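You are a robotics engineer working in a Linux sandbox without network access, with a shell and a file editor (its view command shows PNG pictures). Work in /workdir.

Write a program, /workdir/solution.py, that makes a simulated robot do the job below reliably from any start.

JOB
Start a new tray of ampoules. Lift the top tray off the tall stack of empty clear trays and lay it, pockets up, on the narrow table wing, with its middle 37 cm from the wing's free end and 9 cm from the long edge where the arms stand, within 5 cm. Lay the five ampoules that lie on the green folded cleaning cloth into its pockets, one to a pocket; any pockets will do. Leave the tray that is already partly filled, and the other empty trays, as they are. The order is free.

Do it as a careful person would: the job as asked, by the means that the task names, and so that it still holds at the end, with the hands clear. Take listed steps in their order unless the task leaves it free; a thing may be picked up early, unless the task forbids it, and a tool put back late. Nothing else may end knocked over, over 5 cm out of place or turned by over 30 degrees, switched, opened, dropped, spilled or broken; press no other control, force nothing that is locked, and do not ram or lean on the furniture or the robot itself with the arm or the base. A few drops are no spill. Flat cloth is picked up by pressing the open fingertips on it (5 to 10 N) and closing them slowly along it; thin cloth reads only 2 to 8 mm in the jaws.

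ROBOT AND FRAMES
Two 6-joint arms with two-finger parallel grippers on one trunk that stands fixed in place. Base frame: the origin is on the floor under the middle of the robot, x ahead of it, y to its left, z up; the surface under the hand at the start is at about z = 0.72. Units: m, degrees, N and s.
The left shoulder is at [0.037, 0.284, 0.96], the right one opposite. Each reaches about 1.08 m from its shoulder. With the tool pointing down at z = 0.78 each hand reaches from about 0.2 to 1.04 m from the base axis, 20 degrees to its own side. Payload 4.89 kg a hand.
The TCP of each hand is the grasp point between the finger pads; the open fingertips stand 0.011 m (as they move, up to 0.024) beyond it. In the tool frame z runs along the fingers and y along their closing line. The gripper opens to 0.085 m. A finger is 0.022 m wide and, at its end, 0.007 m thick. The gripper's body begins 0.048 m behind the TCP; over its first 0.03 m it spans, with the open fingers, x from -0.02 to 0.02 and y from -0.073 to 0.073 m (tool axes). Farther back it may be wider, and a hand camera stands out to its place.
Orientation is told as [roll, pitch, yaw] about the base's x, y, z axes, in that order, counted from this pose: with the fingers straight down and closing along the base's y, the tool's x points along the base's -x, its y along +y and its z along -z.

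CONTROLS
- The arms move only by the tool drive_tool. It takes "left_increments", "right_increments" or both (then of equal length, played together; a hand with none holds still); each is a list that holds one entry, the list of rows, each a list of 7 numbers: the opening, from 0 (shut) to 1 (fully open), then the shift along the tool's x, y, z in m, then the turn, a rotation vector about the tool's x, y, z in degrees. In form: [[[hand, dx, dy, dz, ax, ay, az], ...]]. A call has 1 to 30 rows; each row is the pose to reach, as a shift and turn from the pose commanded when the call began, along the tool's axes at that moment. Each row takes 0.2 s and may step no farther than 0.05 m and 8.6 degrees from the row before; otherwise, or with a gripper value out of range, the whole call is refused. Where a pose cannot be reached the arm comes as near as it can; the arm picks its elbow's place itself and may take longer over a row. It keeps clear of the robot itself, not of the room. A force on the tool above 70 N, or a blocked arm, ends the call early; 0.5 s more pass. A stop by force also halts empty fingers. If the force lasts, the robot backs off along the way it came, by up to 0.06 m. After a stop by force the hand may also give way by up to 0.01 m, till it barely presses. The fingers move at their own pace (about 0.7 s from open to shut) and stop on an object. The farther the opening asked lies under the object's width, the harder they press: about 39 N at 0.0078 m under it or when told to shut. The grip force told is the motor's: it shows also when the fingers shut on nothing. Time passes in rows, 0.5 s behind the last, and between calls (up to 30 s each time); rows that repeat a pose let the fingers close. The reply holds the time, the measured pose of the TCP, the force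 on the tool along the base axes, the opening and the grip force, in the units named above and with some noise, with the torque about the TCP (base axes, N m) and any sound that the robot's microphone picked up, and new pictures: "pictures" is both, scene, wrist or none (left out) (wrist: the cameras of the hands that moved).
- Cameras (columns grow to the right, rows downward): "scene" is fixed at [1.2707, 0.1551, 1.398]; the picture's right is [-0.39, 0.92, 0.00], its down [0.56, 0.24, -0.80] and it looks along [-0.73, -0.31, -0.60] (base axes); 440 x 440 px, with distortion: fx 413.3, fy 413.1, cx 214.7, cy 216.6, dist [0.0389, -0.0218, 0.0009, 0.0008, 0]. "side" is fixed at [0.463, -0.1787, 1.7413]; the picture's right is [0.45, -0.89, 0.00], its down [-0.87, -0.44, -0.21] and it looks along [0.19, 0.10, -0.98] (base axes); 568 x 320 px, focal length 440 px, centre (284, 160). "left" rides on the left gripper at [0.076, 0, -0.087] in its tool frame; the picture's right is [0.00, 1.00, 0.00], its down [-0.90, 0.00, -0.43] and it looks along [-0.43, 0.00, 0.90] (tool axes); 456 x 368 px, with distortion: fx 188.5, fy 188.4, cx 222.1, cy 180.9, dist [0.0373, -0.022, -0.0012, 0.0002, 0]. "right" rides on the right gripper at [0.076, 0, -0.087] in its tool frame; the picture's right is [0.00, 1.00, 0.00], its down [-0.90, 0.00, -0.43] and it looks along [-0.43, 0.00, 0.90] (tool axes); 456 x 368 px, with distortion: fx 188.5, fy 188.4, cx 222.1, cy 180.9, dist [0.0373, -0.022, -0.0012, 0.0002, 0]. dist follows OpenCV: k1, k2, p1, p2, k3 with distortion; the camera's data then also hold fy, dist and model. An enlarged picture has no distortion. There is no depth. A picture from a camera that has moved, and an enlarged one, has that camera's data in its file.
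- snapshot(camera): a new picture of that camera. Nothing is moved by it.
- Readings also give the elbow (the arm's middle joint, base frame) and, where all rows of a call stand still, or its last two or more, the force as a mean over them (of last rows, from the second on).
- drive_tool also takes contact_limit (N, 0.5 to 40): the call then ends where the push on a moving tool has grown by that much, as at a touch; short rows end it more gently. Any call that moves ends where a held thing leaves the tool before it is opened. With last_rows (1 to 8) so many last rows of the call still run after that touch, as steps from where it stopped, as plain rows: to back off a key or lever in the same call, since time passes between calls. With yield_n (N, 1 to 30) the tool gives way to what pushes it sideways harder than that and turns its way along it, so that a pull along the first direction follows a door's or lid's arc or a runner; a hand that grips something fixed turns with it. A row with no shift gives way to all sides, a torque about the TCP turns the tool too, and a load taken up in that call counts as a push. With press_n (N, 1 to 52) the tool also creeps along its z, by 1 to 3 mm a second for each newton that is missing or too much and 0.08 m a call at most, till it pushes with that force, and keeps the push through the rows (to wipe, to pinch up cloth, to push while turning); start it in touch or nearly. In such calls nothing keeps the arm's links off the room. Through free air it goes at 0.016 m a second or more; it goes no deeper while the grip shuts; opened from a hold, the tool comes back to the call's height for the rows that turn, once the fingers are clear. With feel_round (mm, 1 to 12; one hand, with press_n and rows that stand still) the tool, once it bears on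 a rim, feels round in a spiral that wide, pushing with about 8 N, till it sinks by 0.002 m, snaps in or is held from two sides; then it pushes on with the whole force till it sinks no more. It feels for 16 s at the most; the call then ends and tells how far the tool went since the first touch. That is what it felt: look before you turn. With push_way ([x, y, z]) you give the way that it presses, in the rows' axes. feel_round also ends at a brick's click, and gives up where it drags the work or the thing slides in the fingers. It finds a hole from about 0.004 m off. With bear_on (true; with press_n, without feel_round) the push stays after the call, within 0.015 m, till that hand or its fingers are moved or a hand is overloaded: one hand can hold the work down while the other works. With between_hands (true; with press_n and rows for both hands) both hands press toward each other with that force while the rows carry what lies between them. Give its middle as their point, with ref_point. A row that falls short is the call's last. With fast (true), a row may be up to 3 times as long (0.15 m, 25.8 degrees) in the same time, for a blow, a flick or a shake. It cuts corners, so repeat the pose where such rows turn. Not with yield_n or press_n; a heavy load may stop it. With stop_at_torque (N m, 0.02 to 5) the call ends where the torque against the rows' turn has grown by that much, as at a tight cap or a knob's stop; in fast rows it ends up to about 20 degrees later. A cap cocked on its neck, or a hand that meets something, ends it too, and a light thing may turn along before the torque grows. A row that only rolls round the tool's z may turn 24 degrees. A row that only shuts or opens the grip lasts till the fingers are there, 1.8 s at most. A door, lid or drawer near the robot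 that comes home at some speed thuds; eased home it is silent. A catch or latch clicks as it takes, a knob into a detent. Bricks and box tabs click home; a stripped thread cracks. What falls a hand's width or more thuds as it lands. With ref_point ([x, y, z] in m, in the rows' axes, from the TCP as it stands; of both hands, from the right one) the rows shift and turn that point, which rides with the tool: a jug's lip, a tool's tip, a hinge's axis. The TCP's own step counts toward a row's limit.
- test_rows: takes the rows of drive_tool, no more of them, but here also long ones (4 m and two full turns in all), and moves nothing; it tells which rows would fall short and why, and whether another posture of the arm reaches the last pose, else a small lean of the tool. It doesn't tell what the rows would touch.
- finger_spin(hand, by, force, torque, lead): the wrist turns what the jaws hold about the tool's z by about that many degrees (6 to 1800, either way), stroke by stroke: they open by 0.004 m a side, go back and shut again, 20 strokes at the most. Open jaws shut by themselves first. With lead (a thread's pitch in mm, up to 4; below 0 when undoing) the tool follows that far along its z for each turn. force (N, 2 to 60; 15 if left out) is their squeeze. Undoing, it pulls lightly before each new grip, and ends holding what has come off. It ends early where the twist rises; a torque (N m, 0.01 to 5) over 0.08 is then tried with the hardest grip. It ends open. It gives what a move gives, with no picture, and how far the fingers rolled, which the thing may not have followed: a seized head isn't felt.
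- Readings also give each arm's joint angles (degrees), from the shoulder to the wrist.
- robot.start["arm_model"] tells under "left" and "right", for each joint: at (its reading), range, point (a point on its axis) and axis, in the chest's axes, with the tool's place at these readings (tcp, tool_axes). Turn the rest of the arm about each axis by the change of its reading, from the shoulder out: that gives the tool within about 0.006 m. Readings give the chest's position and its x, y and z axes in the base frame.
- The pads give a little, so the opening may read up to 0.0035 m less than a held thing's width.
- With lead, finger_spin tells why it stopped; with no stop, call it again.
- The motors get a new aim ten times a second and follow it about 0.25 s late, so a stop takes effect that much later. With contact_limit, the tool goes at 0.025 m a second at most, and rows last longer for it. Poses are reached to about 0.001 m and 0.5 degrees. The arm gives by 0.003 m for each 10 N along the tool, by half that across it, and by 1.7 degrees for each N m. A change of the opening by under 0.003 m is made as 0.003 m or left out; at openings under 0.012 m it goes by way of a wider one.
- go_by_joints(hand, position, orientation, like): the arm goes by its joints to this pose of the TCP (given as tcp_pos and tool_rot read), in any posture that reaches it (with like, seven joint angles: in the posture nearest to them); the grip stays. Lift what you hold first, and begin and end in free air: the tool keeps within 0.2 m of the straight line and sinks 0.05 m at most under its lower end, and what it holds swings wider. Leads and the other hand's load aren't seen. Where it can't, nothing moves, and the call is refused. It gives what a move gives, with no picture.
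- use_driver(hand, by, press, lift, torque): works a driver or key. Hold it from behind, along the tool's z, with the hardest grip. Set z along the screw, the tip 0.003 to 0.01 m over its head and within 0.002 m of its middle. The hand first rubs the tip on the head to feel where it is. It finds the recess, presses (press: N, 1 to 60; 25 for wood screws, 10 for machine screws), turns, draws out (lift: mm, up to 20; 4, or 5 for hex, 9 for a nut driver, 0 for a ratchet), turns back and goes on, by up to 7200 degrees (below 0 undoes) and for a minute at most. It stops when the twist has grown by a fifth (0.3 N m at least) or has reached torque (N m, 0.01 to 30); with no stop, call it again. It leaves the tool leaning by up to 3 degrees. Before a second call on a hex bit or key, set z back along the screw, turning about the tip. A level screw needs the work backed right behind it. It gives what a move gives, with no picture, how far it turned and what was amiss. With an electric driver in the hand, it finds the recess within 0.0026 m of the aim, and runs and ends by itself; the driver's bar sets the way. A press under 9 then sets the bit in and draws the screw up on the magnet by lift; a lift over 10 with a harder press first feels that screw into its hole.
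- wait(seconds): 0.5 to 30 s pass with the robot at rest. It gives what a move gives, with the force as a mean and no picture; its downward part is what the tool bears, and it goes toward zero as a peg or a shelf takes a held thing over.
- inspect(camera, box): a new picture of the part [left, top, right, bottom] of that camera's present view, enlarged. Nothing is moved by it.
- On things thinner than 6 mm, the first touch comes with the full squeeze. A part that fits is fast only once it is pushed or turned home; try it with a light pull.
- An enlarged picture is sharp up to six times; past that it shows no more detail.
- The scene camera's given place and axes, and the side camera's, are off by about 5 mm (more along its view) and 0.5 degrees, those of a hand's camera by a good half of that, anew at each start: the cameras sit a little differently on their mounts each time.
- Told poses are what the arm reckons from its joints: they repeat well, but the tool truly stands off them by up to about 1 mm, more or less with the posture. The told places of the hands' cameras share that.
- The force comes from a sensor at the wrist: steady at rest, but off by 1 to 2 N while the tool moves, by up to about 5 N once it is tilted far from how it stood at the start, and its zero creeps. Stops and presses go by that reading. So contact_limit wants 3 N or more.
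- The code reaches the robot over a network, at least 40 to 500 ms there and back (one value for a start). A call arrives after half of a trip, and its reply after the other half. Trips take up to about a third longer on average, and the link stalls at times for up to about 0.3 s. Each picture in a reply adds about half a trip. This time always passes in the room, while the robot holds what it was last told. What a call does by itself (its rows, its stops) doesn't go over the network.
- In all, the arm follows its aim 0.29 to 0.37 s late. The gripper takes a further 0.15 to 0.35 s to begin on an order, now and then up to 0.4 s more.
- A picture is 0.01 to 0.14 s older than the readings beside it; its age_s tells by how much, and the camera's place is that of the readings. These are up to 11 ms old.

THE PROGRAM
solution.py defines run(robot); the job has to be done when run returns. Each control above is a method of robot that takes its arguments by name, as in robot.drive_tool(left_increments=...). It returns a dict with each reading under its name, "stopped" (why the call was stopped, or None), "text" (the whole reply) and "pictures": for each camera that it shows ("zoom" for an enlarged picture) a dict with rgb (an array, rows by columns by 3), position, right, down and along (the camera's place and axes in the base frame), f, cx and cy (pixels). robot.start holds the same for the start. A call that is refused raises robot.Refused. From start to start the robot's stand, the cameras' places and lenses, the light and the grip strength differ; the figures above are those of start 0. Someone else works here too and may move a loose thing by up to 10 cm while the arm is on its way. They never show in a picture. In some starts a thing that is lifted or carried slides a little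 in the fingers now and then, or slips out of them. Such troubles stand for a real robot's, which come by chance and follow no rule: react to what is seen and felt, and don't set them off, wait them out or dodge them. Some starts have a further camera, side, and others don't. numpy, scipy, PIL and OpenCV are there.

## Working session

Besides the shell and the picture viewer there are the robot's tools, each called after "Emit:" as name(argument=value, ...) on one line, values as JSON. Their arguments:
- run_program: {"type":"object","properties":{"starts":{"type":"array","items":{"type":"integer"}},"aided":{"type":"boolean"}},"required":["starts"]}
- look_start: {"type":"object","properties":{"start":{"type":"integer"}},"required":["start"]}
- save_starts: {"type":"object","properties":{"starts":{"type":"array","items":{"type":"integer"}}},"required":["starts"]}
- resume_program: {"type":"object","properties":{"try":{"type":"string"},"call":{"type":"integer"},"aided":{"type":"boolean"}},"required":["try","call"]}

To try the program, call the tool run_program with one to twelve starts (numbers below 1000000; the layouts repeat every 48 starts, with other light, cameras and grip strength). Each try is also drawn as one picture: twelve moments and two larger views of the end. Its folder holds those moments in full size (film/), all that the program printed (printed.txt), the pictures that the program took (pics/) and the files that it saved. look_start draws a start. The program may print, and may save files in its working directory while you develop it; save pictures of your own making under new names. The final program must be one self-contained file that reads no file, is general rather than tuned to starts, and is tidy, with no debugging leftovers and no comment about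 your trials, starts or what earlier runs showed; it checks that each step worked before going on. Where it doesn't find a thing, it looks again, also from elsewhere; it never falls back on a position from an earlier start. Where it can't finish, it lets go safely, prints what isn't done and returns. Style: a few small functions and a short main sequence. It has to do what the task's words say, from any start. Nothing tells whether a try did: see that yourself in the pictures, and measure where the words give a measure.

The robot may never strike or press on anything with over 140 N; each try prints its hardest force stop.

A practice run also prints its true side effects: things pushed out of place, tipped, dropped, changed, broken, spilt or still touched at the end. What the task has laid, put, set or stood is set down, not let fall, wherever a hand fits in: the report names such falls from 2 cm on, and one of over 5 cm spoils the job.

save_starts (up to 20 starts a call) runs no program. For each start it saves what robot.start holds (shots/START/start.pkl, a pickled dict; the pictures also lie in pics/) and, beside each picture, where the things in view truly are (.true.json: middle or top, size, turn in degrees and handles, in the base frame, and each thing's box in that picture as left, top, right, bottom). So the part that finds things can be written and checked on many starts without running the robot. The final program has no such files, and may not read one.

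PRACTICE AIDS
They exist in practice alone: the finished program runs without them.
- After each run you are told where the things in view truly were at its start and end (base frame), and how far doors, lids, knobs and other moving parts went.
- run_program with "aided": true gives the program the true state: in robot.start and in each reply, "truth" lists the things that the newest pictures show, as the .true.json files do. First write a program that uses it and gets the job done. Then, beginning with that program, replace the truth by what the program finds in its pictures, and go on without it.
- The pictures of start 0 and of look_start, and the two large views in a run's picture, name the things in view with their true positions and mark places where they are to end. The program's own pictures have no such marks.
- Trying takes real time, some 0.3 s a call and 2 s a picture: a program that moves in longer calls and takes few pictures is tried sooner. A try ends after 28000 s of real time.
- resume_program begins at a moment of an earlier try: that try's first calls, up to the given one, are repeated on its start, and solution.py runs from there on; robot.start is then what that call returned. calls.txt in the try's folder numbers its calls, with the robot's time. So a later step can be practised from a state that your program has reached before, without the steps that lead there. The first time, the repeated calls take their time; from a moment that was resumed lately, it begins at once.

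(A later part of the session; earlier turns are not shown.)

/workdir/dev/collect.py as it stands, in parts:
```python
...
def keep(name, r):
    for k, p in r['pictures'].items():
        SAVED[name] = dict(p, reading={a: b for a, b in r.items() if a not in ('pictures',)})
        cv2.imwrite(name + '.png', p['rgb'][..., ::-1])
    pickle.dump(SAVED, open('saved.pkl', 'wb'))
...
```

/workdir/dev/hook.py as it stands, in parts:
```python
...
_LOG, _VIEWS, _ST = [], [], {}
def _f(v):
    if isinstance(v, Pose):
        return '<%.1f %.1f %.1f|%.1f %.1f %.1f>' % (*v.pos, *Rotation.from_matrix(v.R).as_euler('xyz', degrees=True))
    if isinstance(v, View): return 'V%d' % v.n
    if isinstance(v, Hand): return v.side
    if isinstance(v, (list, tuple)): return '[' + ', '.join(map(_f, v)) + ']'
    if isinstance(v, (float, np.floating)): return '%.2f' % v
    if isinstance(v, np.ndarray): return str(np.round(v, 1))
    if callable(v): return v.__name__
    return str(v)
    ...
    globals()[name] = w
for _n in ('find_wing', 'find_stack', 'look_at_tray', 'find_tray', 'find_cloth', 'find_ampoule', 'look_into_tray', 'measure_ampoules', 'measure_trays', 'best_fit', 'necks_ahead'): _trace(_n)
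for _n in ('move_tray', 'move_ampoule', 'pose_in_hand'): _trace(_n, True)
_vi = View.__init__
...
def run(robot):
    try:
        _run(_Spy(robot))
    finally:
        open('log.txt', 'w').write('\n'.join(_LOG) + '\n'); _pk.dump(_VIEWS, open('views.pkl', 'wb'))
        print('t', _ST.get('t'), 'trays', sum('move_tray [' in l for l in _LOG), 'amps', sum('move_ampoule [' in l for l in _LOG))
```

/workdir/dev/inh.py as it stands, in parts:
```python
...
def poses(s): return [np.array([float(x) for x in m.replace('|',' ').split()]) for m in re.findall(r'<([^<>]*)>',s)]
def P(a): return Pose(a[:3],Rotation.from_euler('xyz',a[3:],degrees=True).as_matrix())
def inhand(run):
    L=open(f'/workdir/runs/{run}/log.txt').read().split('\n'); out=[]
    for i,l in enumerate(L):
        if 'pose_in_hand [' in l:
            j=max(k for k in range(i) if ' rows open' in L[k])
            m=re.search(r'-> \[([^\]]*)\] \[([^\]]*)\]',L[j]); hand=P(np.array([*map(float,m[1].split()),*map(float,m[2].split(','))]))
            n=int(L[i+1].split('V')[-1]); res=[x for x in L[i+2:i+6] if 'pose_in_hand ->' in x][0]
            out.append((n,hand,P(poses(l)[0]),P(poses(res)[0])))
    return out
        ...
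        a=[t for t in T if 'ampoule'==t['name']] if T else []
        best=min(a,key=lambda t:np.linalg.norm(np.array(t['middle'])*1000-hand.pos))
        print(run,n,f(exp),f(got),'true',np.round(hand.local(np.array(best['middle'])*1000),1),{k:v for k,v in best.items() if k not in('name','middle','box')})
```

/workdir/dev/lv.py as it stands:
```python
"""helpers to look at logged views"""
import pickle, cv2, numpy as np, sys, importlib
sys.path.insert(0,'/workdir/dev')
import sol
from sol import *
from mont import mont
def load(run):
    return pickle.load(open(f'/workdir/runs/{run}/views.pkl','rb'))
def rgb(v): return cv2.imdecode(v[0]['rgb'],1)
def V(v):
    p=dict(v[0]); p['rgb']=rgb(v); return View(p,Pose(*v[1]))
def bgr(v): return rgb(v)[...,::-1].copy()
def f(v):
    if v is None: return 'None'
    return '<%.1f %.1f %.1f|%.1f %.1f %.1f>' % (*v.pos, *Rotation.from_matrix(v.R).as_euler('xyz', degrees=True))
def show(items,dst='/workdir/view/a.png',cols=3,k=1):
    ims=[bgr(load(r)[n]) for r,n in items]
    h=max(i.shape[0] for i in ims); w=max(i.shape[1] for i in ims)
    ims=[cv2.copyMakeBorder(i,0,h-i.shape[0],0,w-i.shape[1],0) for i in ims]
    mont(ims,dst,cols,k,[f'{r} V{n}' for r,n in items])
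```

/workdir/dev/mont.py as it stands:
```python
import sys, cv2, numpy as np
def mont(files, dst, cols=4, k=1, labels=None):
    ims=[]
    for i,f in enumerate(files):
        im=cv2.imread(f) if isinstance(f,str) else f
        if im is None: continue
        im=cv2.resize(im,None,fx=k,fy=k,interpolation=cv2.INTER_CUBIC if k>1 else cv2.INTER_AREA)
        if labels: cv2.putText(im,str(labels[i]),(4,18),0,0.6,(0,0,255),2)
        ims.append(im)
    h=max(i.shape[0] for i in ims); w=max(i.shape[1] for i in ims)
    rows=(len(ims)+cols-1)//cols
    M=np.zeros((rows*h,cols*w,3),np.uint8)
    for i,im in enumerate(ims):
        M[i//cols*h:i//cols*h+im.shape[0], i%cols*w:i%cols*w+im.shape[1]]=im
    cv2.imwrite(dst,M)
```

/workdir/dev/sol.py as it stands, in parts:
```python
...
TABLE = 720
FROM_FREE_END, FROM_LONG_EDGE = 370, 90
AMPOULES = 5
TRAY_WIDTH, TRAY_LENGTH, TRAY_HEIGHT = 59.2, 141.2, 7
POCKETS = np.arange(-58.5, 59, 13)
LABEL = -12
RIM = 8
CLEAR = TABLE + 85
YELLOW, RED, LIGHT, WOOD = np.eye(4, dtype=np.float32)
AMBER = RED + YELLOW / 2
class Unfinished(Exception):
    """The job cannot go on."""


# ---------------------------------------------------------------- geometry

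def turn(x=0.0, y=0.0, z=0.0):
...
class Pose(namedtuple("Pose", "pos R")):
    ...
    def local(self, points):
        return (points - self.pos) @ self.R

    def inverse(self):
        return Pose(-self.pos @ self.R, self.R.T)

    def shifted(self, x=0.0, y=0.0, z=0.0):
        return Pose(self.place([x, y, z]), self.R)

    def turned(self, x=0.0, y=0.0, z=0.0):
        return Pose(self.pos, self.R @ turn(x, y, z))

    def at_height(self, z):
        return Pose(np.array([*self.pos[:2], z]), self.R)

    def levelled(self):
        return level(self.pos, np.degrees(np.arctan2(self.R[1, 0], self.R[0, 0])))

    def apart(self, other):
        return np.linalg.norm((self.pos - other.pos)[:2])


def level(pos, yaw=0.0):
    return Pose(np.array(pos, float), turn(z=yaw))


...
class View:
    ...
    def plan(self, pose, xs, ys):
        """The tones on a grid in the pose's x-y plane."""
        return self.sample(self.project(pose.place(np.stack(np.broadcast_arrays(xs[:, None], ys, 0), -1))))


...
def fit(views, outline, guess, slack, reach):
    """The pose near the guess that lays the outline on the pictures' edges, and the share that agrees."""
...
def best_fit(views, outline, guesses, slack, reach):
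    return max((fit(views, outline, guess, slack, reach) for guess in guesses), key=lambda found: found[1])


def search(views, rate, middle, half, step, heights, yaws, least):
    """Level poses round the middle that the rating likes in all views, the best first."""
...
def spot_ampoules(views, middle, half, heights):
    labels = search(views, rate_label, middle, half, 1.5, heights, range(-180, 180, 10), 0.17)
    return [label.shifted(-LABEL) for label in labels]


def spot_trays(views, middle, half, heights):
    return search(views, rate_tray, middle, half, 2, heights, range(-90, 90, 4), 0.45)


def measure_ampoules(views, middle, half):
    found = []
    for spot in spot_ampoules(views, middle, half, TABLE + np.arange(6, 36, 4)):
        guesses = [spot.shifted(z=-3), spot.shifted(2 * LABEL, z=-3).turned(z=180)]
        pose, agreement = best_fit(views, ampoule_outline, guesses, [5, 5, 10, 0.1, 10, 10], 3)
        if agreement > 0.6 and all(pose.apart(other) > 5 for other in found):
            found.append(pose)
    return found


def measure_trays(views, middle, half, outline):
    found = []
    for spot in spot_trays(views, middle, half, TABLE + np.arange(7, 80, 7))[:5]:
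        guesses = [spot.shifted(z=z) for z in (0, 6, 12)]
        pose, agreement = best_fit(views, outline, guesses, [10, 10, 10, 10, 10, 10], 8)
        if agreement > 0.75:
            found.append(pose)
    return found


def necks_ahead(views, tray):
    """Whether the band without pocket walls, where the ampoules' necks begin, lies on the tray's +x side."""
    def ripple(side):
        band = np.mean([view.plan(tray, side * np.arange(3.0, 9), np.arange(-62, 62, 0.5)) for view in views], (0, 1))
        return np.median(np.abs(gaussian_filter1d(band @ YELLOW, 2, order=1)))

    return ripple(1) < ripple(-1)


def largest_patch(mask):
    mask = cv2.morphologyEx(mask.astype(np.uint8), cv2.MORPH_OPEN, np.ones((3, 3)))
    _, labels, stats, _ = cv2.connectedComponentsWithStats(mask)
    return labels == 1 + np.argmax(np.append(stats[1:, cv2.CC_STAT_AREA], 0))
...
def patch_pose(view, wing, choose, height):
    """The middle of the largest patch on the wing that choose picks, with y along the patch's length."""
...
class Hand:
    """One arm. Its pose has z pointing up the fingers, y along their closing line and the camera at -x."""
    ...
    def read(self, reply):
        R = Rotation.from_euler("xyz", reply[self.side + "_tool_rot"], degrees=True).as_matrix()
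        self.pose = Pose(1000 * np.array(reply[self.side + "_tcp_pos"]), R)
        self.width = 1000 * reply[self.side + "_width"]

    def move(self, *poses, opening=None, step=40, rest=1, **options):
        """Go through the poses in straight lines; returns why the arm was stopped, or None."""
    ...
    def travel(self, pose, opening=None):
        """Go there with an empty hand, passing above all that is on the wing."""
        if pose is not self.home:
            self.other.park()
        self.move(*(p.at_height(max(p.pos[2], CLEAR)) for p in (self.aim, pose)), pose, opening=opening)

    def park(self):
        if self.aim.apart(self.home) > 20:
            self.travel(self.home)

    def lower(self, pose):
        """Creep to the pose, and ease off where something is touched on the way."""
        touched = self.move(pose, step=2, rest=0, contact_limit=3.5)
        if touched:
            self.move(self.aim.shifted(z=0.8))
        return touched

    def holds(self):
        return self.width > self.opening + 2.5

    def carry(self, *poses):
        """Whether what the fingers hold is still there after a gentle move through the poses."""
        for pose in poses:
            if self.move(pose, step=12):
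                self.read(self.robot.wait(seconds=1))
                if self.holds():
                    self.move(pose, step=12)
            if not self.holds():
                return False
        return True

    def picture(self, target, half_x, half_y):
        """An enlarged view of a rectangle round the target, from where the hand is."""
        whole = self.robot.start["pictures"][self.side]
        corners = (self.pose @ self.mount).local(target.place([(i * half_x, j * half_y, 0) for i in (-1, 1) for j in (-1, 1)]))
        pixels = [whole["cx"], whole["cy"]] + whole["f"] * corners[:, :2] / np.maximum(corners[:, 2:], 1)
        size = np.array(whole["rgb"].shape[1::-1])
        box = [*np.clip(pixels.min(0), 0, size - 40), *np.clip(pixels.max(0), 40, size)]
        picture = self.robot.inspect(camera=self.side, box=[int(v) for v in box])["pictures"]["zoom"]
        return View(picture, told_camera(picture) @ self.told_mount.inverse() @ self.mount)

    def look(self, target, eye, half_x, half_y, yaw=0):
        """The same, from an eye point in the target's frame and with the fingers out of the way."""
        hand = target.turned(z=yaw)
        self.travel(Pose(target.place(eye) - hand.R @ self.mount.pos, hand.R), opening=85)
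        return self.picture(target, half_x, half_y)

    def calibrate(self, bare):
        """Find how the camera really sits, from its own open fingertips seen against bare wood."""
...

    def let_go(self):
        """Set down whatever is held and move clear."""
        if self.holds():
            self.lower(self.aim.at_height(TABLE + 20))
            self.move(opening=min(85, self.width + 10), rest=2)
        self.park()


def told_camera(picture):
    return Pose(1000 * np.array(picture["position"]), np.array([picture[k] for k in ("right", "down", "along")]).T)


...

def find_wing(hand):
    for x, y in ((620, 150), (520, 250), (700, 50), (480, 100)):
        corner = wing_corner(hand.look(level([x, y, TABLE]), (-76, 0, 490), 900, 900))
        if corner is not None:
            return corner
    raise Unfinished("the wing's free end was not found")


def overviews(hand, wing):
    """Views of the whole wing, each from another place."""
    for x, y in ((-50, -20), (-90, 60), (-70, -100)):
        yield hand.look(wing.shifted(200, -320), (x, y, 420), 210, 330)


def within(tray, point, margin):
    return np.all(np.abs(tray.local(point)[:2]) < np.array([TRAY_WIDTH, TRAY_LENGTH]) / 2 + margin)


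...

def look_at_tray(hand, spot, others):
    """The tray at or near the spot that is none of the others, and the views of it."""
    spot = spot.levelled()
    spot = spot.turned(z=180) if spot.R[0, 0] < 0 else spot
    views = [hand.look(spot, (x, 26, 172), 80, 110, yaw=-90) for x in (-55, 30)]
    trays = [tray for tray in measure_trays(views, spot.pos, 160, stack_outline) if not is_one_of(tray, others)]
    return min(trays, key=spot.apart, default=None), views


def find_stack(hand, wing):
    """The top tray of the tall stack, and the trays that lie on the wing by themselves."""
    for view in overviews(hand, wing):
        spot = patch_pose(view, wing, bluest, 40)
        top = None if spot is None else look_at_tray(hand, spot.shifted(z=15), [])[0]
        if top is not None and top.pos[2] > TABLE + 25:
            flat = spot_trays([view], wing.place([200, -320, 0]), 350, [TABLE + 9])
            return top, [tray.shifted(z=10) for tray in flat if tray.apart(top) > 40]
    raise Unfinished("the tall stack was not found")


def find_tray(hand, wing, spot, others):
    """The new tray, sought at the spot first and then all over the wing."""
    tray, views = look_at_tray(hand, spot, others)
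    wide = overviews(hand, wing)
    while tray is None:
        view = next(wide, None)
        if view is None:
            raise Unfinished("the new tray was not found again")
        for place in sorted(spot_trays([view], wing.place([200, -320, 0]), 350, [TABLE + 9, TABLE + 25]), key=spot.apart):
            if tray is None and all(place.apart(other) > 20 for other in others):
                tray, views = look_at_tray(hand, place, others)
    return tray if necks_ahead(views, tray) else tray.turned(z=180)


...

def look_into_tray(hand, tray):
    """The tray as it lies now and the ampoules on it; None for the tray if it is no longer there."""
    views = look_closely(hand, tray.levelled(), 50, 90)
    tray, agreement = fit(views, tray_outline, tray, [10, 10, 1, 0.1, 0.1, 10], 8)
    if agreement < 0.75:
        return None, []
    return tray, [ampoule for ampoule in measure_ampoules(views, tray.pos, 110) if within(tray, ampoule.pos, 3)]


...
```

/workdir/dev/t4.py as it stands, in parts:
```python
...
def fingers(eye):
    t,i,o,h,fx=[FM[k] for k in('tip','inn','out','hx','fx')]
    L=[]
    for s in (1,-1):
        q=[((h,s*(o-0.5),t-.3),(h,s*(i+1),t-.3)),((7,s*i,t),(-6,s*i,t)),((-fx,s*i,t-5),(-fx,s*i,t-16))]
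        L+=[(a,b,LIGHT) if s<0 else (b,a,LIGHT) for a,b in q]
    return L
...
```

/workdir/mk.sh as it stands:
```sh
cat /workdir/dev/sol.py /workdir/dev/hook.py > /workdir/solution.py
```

```bash
cd /workdir/dev; sed -i "s/t\['middle'\]/t['centre']/; s/best\['middle'\]/best['centre']/; s/not in('name','middle','box')/in('tilt','foot_top_z','yaw')/" inh.py; python inh.py 016_start1 016_start2 016_start3 016_start7 2>&1 | cut -c1-260
```

```text
016_start1 14 <10.0 -0.9 -21.9|0.0 0.2 0.1> <9.9 -0.3 -21.9|0.0 -0.6 0.0> true [  9.3   0.7 -21.6] {'yaw': -89.0, 'tilt': 3, 'foot_top_z': [0.751, 0.763]}
016_start1 25 <9.7 -0.7 -21.5|0.1 -0.1 0.1> <10.1 -0.1 -21.5|0.1 -0.5 0.2> true [  9.3  -0.1 -21.6] {'yaw': -89.0, 'tilt': 1, 'foot_top_z': [0.752, 0.762]}
016_start1 32 <9.8 -0.8 -22.2|-0.1 0.1 0.0> <10.2 -0.4 -22.2|-0.1 1.5 -1.1> true [ 10.    0.8 -22. ] {'yaw': -89.0, 'tilt': 4, 'foot_top_z': [0.751, 0.763]}
016_start1 39 <10.4 -1.3 -21.9|-0.1 -0.2 0.3> <5.6 -0.6 -22.0|-0.4 15.7 -0.9> true [  9.8   0.6 -20.2] {'yaw': -89.0, 'tilt': 12, 'foot_top_z': [0.752, 0.764]}
016_start1 46 <10.3 0.4 -20.2|-0.2 -0.3 -0.3> <10.4 0.2 -20.3|-0.2 -0.4 -0.2> true [ 10.    0.9 -19.5] {'yaw': -86.0, 'tilt': 2, 'foot_top_z': [0.751, 0.762]}
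016_start2 14 <10.1 0.0 -20.7|0.1 0.1 -0.0> <10.1 -0.1 -20.7|0.1 0.1 -0.1> true [  9.6  -0.3 -20. ] {'yaw': -90.0, 'tilt': 3, 'foot_top_z': [0.752, 0.763]}
016_start2 23 <9.3 -0.4 -21.8|-0.1 -0.5 -0.1> <10.1 -0.1 -21.9|-0.1 -1.2 0.0> true [  8.9   0.2 -21. ] {'yaw': -90.0, 'tilt': 4, 'foot_top_z': [0.752, 0.763]}
016_start3 14 <10.6 -0.1 -20.1|0.1 -0.5 0.1> <10.4 0.1 -20.1|0.1 0.5 0.1> true [  9.   -0.5 -18.9] {'yaw': -91.0, 'tilt': 2, 'foot_top_z': [0.753, 0.764]}
016_start3 29 <10.2 -0.0 -20.3|0.1 -0.3 0.0> <12.1 0.6 -20.4|0.1 -2.4 0.2> true [  8.9  -0.4 -18.9] {'yaw': -92.0, 'tilt': 5, 'foot_top_z': [0.753, 0.765]}
016_start3 46 <10.6 -0.3 -21.7|-0.3 -0.1 -0.1> <10.8 0.1 -21.8|-0.3 -0.4 0.2> true [  9.4   0.  -22. ] {'yaw': -93.0, 'tilt': 3, 'foot_top_z': [0.751, 0.762]}
016_start3 53 <10.9 -0.0 -21.4|-0.3 -0.5 -0.3> <11.0 0.4 -21.5|-0.3 -0.9 0.0> true [  9.4  -0.1 -21.4] {'yaw': -92.0, 'tilt': 2, 'foot_top_z': [0.752, 0.763]}
016_start7 14 <9.6 -1.2 -21.2|-0.3 0.7 -0.0> <13.6 -0.3 -21.6|-0.1 -12.8 -0.8> true [  9.3  -0.3 -21.4] {'yaw': -90.0, 'tilt': 2, 'foot_top_z': [0.75, 0.762]}
016_start7 25 <9.5 -0.4 -21.4|-0.2 -0.1 0.1> <9.9 0.0 -21.4|-0.2 -0.1 -0.1> true [  9.   -0.5 -20.6] {'yaw': -89.0, 'tilt': 1, 'foot_top_z': [0.751, 0.762]}
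016_start7 32 <9.0 -0.5 -21.5|-0.1 0.7 -0.2> <9.0 0.1 -21.6|-0.1 0.4 -0.3> true [  8.6  -0.1 -21.4] {'yaw': -89.0, 'tilt': 0, 'foot_top_z': [0.751, 0.761]}
016_start7 39 <9.1 -0.6 -21.4|-0.2 -0.2 -0.1> <6.7 0.2 -20.7|-0.2 7.7 -0.2> true [  8.5   0.  -20.6] {'yaw': -89.0, 'tilt': 1, 'foot_top_z': [0.751, 0.762]}
016_start7 46 <8.7 -0.1 -21.5|0.0 -0.3 0.1> <9.2 0.5 -21.5|0.0 -0.3 -0.2> true [  7.6  -0.4 -21. ] {'yaw': -89.0, 'tilt': 0, 'foot_top_z': [0.752, 0.763]}
```

```bash
cd /workdir/dev; python - <<'E'
s=open('sol.py').read()
def rep(a,b,new):
    global s
    i=s.index(a); j=s.index(b,i) if b else len(s)
    s=s[:i]+new+s[j:]
rep('LABEL = -12','RIM = 8','LABEL, SEAT = -12, 0.8\n')
rep('CLEAR = TABLE + 85','YELLOW, RED','FINGER = 24.2\nCLEAR = TABLE + 85\n')
rep('def spot_trays(','def necks_ahead','''def spot_trays(views, middle, half, heights):
    return search(views, rate_tray, middle, half, 2, heights, range(-90, 90, 4), 0.45)


def guess_ampoules(views, middle, half):
    """Both ways round that an ampoule may lie at each label in view."""
    spots = spot_ampoules(views, middle, half, TABLE + np.arange(6, 36, 4))
    return [guess for spot in spots for guess in (spot.shifted(z=-3), spot.shifted(2 * LABEL, z=-3).turned(z=180))]


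def measure_ampoules(views, guesses):
    fits = [fit(views, ampoule_outline, guess, [5, 5, 10, 0.1, 10, 10], 3) for guess in guesses]
    found = []
    for pose, agreement in sorted(fits, key=lambda one: -one[1]):
        if agreement > 0.65 and all(pose.shifted(LABEL).apart(other.shifted(LABEL)) > 8 for other in found):
            found.append(pose)
    return found


def measure_trays(views, middle, half, outline):
    found = []
    for spot in spot_trays(views, middle, half, TABLE + np.arange(7, 80, 7))[:5]:
        guesses = [spot.shifted(z=z) for z in (0, 6, 12)]
        pose, agreement = best_fit(views, outline, guesses, [10, 10, 10, 10, 10, 10], 8)
        if agreement > 0.75:
            found.append(pose)
    return found


def bareness(views, middle, half_x, half_y):
    """The share of a rectangle that shows bare wood in any of the views."""
    xs, ys = np.linspace(-half_x, half_x, 15), np.linspace(-half_y, half_y, 30)
    return np.mean(np.max([view.plan(middle, xs, ys) @ WOOD for view in views], 0) > -0.2)


''')
rep('    def carry(self','    def picture','''    def carry(self, *poses):
        """Whether what the fingers hold has come through the poses with them; if not, they are empty."""
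        if self.holds() and self.move(*poses, step=20):
            self.read(self.robot.wait(seconds=1))
            self.set_down()
        return self.holds()

    def set_down(self):
        if self.holds():
            self.lower(self.aim.at_height(TABLE + 20))
            self.move(opening=min(85, self.width + 10), rest=2)

''')
rep('    def let_go(self)','def told_camera','\n')
rep('def find_stack(','def find_tray(','''def barest_lane(view, goal, stack):
    """A place in line with the goal from which a tray can cross to the stack over bare wood."""
    across, along, _ = goal.local(stack.pos)

    def merit(y):
        return bareness([view], goal.shifted(across / 2, y), across / 2, TRAY_LENGTH / 2) - abs(y - along) / 3000

    return goal.shifted(y=max(range(-100, 101, 5), key=merit))


def survey(hand, wing, goal):
    """The site, the top tray of the tall stack and the views of that."""
    for view in overviews(hand, wing):
        stack, cloth = patch_pose(view, wing, bluest, 40), patch_pose(view, wing, green, 20)
        if stack is None or cloth is None:
            continue
        top, views = look_at_tray(hand, stack.shifted(z=15), [])
        if top is not None and top.pos[2] > TABLE + 25:
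            flat = spot_trays([view], wing.place([200, -320, 0]), 350, [TABLE + 9])
            others = [top.shifted(z=-TRAY_HEIGHT), *(tray.shifted(z=10) for tray in flat if tray.apart(top) > 40)]
            return Site(wing, goal, barest_lane(view, goal, top), cloth, others), top, views
    raise Unfinished("the tall stack and the green cloth were not found")


''')
rep('def find_tray(',None,'''def find_tray(hand, site, spot):
    """The new tray and the views of it, sought at the spot first and then all over the wing."""
    tray, views = look_at_tray(hand, spot, site.others)
    wide = overviews(hand, site.wing)
    while tray is None:
        view = next(wide, None)
        if view is None:
            raise Unfinished("the new tray was not found again")
        places = spot_trays([view], site.wing.place([200, -320, 0]), 350, [TABLE + 9, TABLE + 25])
        for place in sorted(places, key=spot.apart):
            if tray is None and all(place.apart(other) > 20 for other in site.others):
                tray, views = look_at_tray(hand, place, site.others)
    return tray if necks_ahead(views, tray) else tray.turned(z=180), views


def look_closely(hand, spot, half_x, half_y):
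    return [hand.look(spot, eye, half_x, half_y) for eye in ((-10, 20, 150), (-70, -20, 150))]


def find_ampoule(hand, site, tray):
    """The loose ampoule nearest to the tray, sought on the cloth first and then all over the wing."""
    def loose(ampoule):
        x, y, _ = site.wing.local(ampoule.pos)
        return 0 < x < 400 and -620 < y < 0 and not any(within(one, ampoule.pos, 0) for one in [tray, *site.others])

    for place in [site.cloth, *(site.wing.shifted(x, y) for x in (110, 280) for y in (-130, -310, -490))]:
        place = level(place.pos).at_height(TABLE + 20)
        view = hand.look(place, (-45, 0, 250), 130, 140)
        spots = spot_ampoules([view], place.pos, 190, [TABLE + 10, TABLE + 28])
        for spot in sorted(filter(loose, spots), key=tray.apart):
            spot = level(spot.pos).at_height(TABLE + 20)
            views = look_closely(hand, spot, 45, 45)
            found = list(filter(loose, measure_ampoules(views, guess_ampoules(views, spot.pos, 65))))
            if found:
                return min(found, key=spot.apart)
    raise Unfinished("no more loose ampoules were found")


def look_into_tray(hand, tray):
    """The tray as it lies now and the ampoules on it; None for the tray if it is no longer there."""
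    views = look_closely(hand, tray.levelled(), 50, 90)
    tray, agreement = fit(views, tray_outline, tray, [10, 10, 1, 0.1, 0.1, 10], 8)
    if agreement < 0.75:
        return None, []
    guesses = [guess for guess in guess_ampoules(views, tray.pos, 110) if within(tray, guess.pos, 15)]
    ampoules = measure_ampoules(views, guesses + [tray.shifted(SEAT, y) for y in POCKETS])
    return tray, [ampoule for ampoule in ampoules if within(tray, ampoule.pos, 3)]


# ---------------------------------------------------------------- the tray

def tray_grip(views, tray):
    """The hand's pose on the tray's rim, as near its middle as there is room for both fingers."""
    def merit(y):
        return min(bareness(views, tray.shifted(x, y), 7, 15) for x in (-39, 39)) - abs(y) / 200

    return level([0, max(range(-55, 56, 5), key=merit), 15], -90 if tray.R[0, 0] > 0 else 90)


def move_tray(hand, site, tray, grip):
    """Take the tray by its rim and lay it on the goal; returns where it is likely to be now."""
    hand.travel(tray @ grip.shifted(z=25), opening=70)
    hand.lower(tray @ grip)
    if hand.pose.local((tray @ grip).pos)[2] > -2:
        hand.move(opening=54, rest=2)
    high = max(one.pos[2] for one in [tray, *site.others] if one.apart(tray) < 180) + 12
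    aside = site.lane.shifted(0.65 * site.lane.local(tray.pos)[0]).at_height(high)
    route = [aside, site.lane.shifted(z=28), site.goal.shifted(z=28), site.goal.shifted(z=16)]
    if hand.carry(tray.at_height(high) @ grip) and hand.carry(*(pose @ grip for pose in route)):
        hand.lower(site.goal.shifted(z=TRAY_HEIGHT - 3) @ grip)
    spot = hand.pose @ grip.inverse()
    hand.move(opening=70, rest=2)
    hand.move(hand.aim.shifted(z=25), step=12)
    return spot.at_height(TABLE + 20)


def lies_at(tray, goal, margin):
    flat = tray.R[2, 2] > 0.997 and tray.pos[2] < TABLE + 11
    return flat and tray.apart(goal) < margin and tray.R[:, 0] @ goal.R[:, 0] > 0.7


def lay_tray(hand, site, tray, views):
    for _ in range(6):
        if lies_at(tray, site.goal, 15):
            return tray
        tray, views = find_tray(hand, site, move_tray(hand, site, tray, tray_grip(views, tray)))
    raise Unfinished("the new tray does not lie at its place")


# ---------------------------------------------------------------- the ampoules

def in_pocket(tray, ampoule):
    x, y, z = tray.local(ampoule.pos)
    along, slant, _ = ampoule.R[:, 0] @ tray.R
    return abs(x) < 9 and np.abs(POCKETS - y).min() < 3 and z < 3.5 and along > 0 and abs(slant) < 0.1


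def is_seated(tray, ampoule):
    return in_pocket(tray, ampoule) and abs(tray.local(ampoule.pos)[0] - SEAT) < 1.9 and abs(ampoule.R[2, 0]) < 0.085


def free_pocket(tray, ampoules):
    """The first pocket with room for the fingers on both sides, or else the roomiest."""
    taken = [tray.local(ampoule.pos)[1] for ampoule in ampoules]
    return max(POCKETS, key=lambda y: min([22, *np.abs(np.subtract(taken, y))]))


def take_ampoule(hand, ampoule, trays):
    """Grip its body so that its foot will hang lower; where a tray is in the way, only roll it off that."""
    grip = ampoule.shifted(-7).levelled().turned(y=10).shifted(z=FINGER - 3)
    hand.travel(grip.shifted(z=22), opening=23)
    hand.lower(grip)
    if hand.pose.pos[2] < grip.pos[2] + 2.8:
        hand.move(opening=4, rest=2)
    else:
        hand.move(hand.aim.shifted(y=-15 * np.sign(grip.local(min(trays, key=grip.apart).pos)[1])), step=4)


def move_ampoule(hand, site, ampoule, tray, pocket):
    """Dip the ampoule's foot into the pocket, draw it back against the pocket's end and let it lie down."""
    def over(tray, x):
        return (tray.levelled().shifted(SEAT + x, pocket) @ held.inverse()).levelled().at_height(tray.pos[2] + FINGER + 2.2)

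    take_ampoule(hand, ampoule, [tray, *site.others])
    held, high = hand.pose.inverse() @ ampoule, TABLE + 62
    if hand.carry(hand.aim.at_height(high)) and hand.carry(over(tray, 4).at_height(high)):
        tray, agreement = fit([hand.picture(tray, 45, 85)], tray_outline, tray, [10, 10, 1, 0.1, 0.1, 10], 8)
        if agreement < 0.65:
            hand.carry((ampoule @ held.inverse()).at_height(high))
            hand.set_down()
        elif hand.carry(over(tray, 4).at_height(high), over(tray, 4).shifted(z=10)):
            hand.lower(over(tray, 4))
            hand.move(over(tray, -3).at_height(hand.aim.pos[2]), step=2)
    hand.move(opening=16, rest=2)
    hand.move(hand.aim.shifted(z=15), step=12)


def nudge(hand, ampoule, tray):
    """Push an ampoule that rests on an end of its pocket along with shut fingers, till it drops in."""
    x, y, _ = tray.local(ampoule.pos)
    side = np.sign(x - SEAT)
    start, end = (tray.levelled().shifted(at, y, FINGER + 2.2) for at in (x + 41 * side, SEAT + 34.5 * side))
    hand.travel(start.shifted(z=20), opening=0)
    hand.lower(start)
    hand.move(end.at_height(hand.aim.pos[2]), step=2)
    hand.move(hand.aim.shifted(3 * side), hand.aim.shifted(3 * side, z=15), step=12)


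def fill_tray(left, right, site, tray):
    for _ in range(4 * AMPOULES):
        seen, ampoules = look_into_tray(left, tray)
        if seen is None or not lies_at(seen, site.goal, 36):
            tray = lay_tray(right, site, *find_tray(right, site, tray))
            continue
        tray, askew = seen, [ampoule for ampoule in ampoules if not is_seated(seen, ampoule)]
        if len(ampoules) >= AMPOULES and not askew:
            return
        ampoule = askew[0] if askew else find_ampoule(left, site, tray)
        if in_pocket(tray, ampoule):
            nudge(left, ampoule, tray)
        else:
            move_ampoule(left, site, ampoule, tray, free_pocket(tray, [a for a in ampoules if a is not ampoule]))
    raise Unfinished("not all five ampoules lie in pockets")


def run(robot):
    left, right = Hand(robot, "left"), Hand(robot, "right")
    left.other, right.other = right, left
    try:
        wing = find_wing(left)
        goal = wing.shifted(FROM_LONG_EDGE, -FROM_FREE_END)
        left.calibrate(goal)
        right.calibrate(goal)
        site, top, views = survey(right, wing, goal)
        tray = lay_tray(right, site, top, views)
        fill_tray(left, right, site, tray)
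        print("Done: the new tray lies at its place with five ampoules in its pockets.")
    except (Unfinished, robot.Refused) as why:
        print("Not done:", why)
    for hand in (left, right):
        hand.set_down()
        hand.park()
''')
s=s.replace('''    """The job cannot go on."""
''','''    """The job cannot go on."""


Site = namedtuple("Site", "wing goal lane cloth others")
''')
open('sol.py','w').write(s)
h=open('hook.py').read()
h=h.replace("('find_wing', 'find_stack', 'look_at_tray', 'find_tray', 'find_cloth', 'find_ampoule', 'look_into_tray', 'measure_ampoules', 'measure_trays', 'best_fit', 'necks_ahead')","('find_wing', 'survey', 'look_at_tray', 'find_tray', 'find_ampoule', 'look_into_tray', 'measure_trays', 'best_fit', 'necks_ahead', 'tray_grip')")
h=h.replace("('move_tray', 'move_ampoule', 'pose_in_hand')","('move_tray', 'move_ampoule', 'nudge')")
h=h.replace("def _f(v):\n","def _f(v):\n    if isinstance(v, Site) and _ST.get('site'): return 'site'\n    if isinstance(v, Site): _ST['site'] = 1\n")
h=h.replace("for l in _LOG))\n","for l in _LOG), 'nudges', sum('nudge [' in l for l in _LOG), 'slips', sum('held thing left' in l for l in _LOG))\n")
open('hook.py','w').write(h)
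E
tail -3 hook.py; cat > t1.py <<'E'
from lv import *
import re,time
from inh import poses,P
for run in ['015_start0']+[f'016_start{k}' for k in (1,2,3,4,5,7)]:
    D=load(run); L=open(f'/workdir/runs/{run}/log.txt').read().split('\n')
    wing=P(poses([l for l in L if 'find_wing' in l][0])[0]); goal=wing.shifted(90,-370)
    i=[k for k,l in enumerate(L) if 'look_at_tray' in l][0]; top=P(poses(L[i])[0]); vs=[int(x) for x in re.findall(r'V(\d+)',L[i])]
    ov=V(D[vs[0]-1])
    print(run,'lane',f(goal.inverse()@barest_lane(ov,goal,top)),'cloth',f(wing.inverse()@patch_pose(ov,wing,green,20)),end=' grips ')
    for l in L:
        if 'look_at_tray' in l and poses(l):
            print(tray_grip([V(D[int(x)]) for x in re.findall(r'V(\d+)',l)],P(poses(l)[0])).pos[1],end=' ')
    print()
# in-tray fits
run='016_start3'; D=load(run); L=open(f'/workdir/runs/{run}/log.txt').read().split('\n')
for i,l in enumerate(L):
    if 'look_into_tray' in l:
        vs=[int(x.split('V')[-1]) for x in L[:i] if re.search(r' V\d+$',x)][-2:]; views=[V(D[n]) for n in vs]; tray=P(poses(l)[0]); t=time.time()
        g=[g for g in guess_ampoules(views,tray.pos,110) if within(tray,g.pos,15)]+[tray.shifted(SEAT,y) for y in POCKETS]
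        fs=sorted([fit(views, ampoule_outline, q, [5, 5, 10, 0.1, 10, 10], 3) for q in g],key=lambda o:-o[1]); keep=[]
        for p,a in fs:
            if all(p.shifted(LABEL).apart(o.shifted(LABEL))>8 for o,_ in keep): keep.append((p,a))
        print(vs,'%.1fs'%(time.time()-t),' '.join('%s %.2f'%(f(tray.inverse()@p),a) for p,a in keep if a>0.6),'| next %.2f'%max(a for p,a in keep if a<=0.6))
E
python t1.py | cut -c1-250
```

```text
    finally:
        open('log.txt', 'w').write('\n'.join(_LOG) + '\n'); _pk.dump(_VIEWS, open('views.pkl', 'wb'))
        print('t', _ST.get('t'), 'trays', sum('move_tray [' in l for l in _LOG), 'amps', sum('move_ampoule [' in l for l in _LOG), 'nudges', sum('nudge [' in l for l in _LOG), 'slips', sum('held thing left' in l for l in _LOG))
015_start0 lane <0.0 95.0 0.0|0.0 0.0 0.0> cloth <127.1 -141.5 20.0|0.0 0.0 74.1> grips 0.0 0.0 
016_start1 lane <0.0 90.0 0.0|0.0 0.0 0.0> cloth <131.0 -140.6 20.0|0.0 0.0 70.2> grips 0.0 0.0 
016_start2 lane <0.0 90.0 0.0|0.0 0.0 0.0> cloth <128.8 -140.8 20.0|0.0 0.0 66.2> grips 0.0 0.0 
016_start3 lane <0.0 85.0 0.0|0.0 0.0 0.0> cloth <129.8 -142.2 20.0|0.0 0.0 66.2> grips 0.0 0.0 
016_start4 lane <0.0 85.0 0.0|0.0 0.0 0.0> cloth <129.8 -140.9 20.0|0.0 0.0 68.1> grips 0.0 0.0 25.0 25.0 0.0 
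016_start5 lane <0.0 90.0 0.0|0.0 0.0 0.0> cloth <133.2 -139.8 20.0|0.0 0.0 66.1> grips 0.0 
016_start7 lane <0.0 100.0 0.0|0.0 0.0 0.0> cloth <130.9 -138.7 20.0|0.0 0.0 68.5> grips 0.0 0.0 
[9, 10] 1.2s  | next 0.28
[16, 17] 1.2s <-1.0 -59.2 1.1|-0.0 9.9 -0.4> 0.99 | next 0.27
[20, 21] 1.2s <-0.7 -59.3 0.9|-0.8 10.0 1.7> 0.98 | next 0.29
[24, 25] 1.3s <0.0 -58.5 -0.3|0.0 -1.3 0.0> 0.96 | next 0.31
[31, 32] 1.3s <-1.0 -32.7 0.9|-0.0 10.8 -0.3> 1.00 <-0.0 -58.4 0.0|0.0 -0.4 -0.0> 0.96 | next 0.28
[33, 34] 1.3s <-0.7 -32.2 0.6|-0.3 10.4 -1.5> 0.99 <-0.0 -58.7 -0.5|0.0 -0.6 -0.1> 0.97 | next 0.31
[35, 36] 1.3s <-0.4 -31.6 1.0|-0.5 10.4 -3.3> 0.99 <-0.0 -58.5 -0.1|0.0 -0.5 -0.2> 0.97 | next 0.31
[39, 40] 1.3s <-0.3 -32.3 1.0|-0.1 10.7 -0.6> 0.99 <0.0 -58.3 0.1|-0.0 -0.2 0.3> 0.97 | next 0.31
[41, 42] 1.3s <-0.1 -58.6 0.1|0.0 -0.0 -0.3> 0.97 <-0.2 -32.6 0.0|0.0 -0.4 0.1> 0.96 | next 0.30
[48, 49] 1.4s <-0.1 -58.5 0.0|0.0 -0.4 -0.1> 0.97 <-0.3 -32.5 0.1|0.0 -0.3 0.1> 0.96 <-0.3 -6.4 0.1|0.0 -0.3 -0.2> 0.95 | next 0.42
[55, 56] 1.4s <-0.3 19.8 1.4|0.7 10.7 0.5> 1.00 <-0.0 -58.4 0.3|0.0 0.1 -0.3> 0.97 <-0.2 -32.4 0.3|0.0 -0.1 0.0> 0.97 <-0.2 -6.5 0.3|0.0 -0.3 -0.1> 0.96 | next 0.42
[59, 60] 1.5s <-0.9 19.8 1.3|0.5 10.3 0.3> 1.00 <-0.3 -32.4 0.2|-0.1 -0.4 0.1> 0.97 <-0.1 -58.4 0.2|-0.1 -0.3 -0.2> 0.95 <-0.3 -6.4 0.2|-0.1 -0.4 -0.2> 0.94 | next 0.50
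[63, 64] 1.4s <-0.5 20.1 1.1|0.7 10.6 0.3> 1.00 <0.2 -58.1 0.0|0.0 -0.3 0.7> 0.97 <-0.0 -32.1 0.0|0.0 -0.8 0.6> 0.97 <-0.1 -6.1 0.0|0.0 -0.3 0.3> 0.96 | next 0.49
[67, 68] 1.4s <-1.2 20.0 0.8|-0.2 10.5 0.1> 1.00 <-0.1 -32.3 -0.3|0.0 -0.3 0.4> 0.98 <0.2 -58.3 -0.3|0.0 -0.5 0.8> 0.97 <-0.1 -6.2 -0.3|0.0 -0.5 0.3> 0.97 | next 0.45
[71, 72] 1.4s <-1.4 19.6 1.0|0.6 10.5 -0.0> 1.00 <0.1 -58.6 -0.2|0.0 -0.2 0.4> 0.98 <-0.1 -32.3 -0.2|0.0 -0.4 0.3> 0.96 <-0.1 -6.3 -0.1|0.0 -0.3 0.2> 0.94 | next 0.34
```

```bash
cd /workdir/dev; python - <<'E'
s=open('sol.py').read()
s=s.replace("goal.shifted(across / 2, y), across / 2, TRAY_LENGTH / 2)","goal.shifted(across / 2 - 40, y), across / 2, TRAY_LENGTH / 2)")
s=s.replace("route = [aside, site.lane.shifted(z=28), site.goal.shifted(z=28), site.goal.shifted(z=16)]","route = [aside, site.lane.shifted(z=42), site.goal.shifted(z=25), site.goal.shifted(z=16)]")
open('sol.py','w').write(s)
E
python t1.py | head -7 | cut -c1-60; cd ..; sh mk.sh
```

```text
015_start0 lane <0.0 70.0 0.0|0.0 0.0 0.0> cloth <127.1 -141
016_start1 lane <0.0 70.0 0.0|0.0 0.0 0.0> cloth <131.0 -140
016_start2 lane <0.0 70.0 0.0|0.0 0.0 0.0> cloth <128.8 -140
016_start3 lane <0.0 70.0 0.0|0.0 0.0 0.0> cloth <129.8 -142
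016_start4 lane <0.0 70.0 0.0|0.0 0.0 0.0> cloth <129.8 -140
016_start5 lane <0.0 70.0 0.0|0.0 0.0 0.0> cloth <133.2 -139
016_start7 lane <0.0 70.0 0.0|0.0 0.0 0.0> cloth <130.9 -138
```

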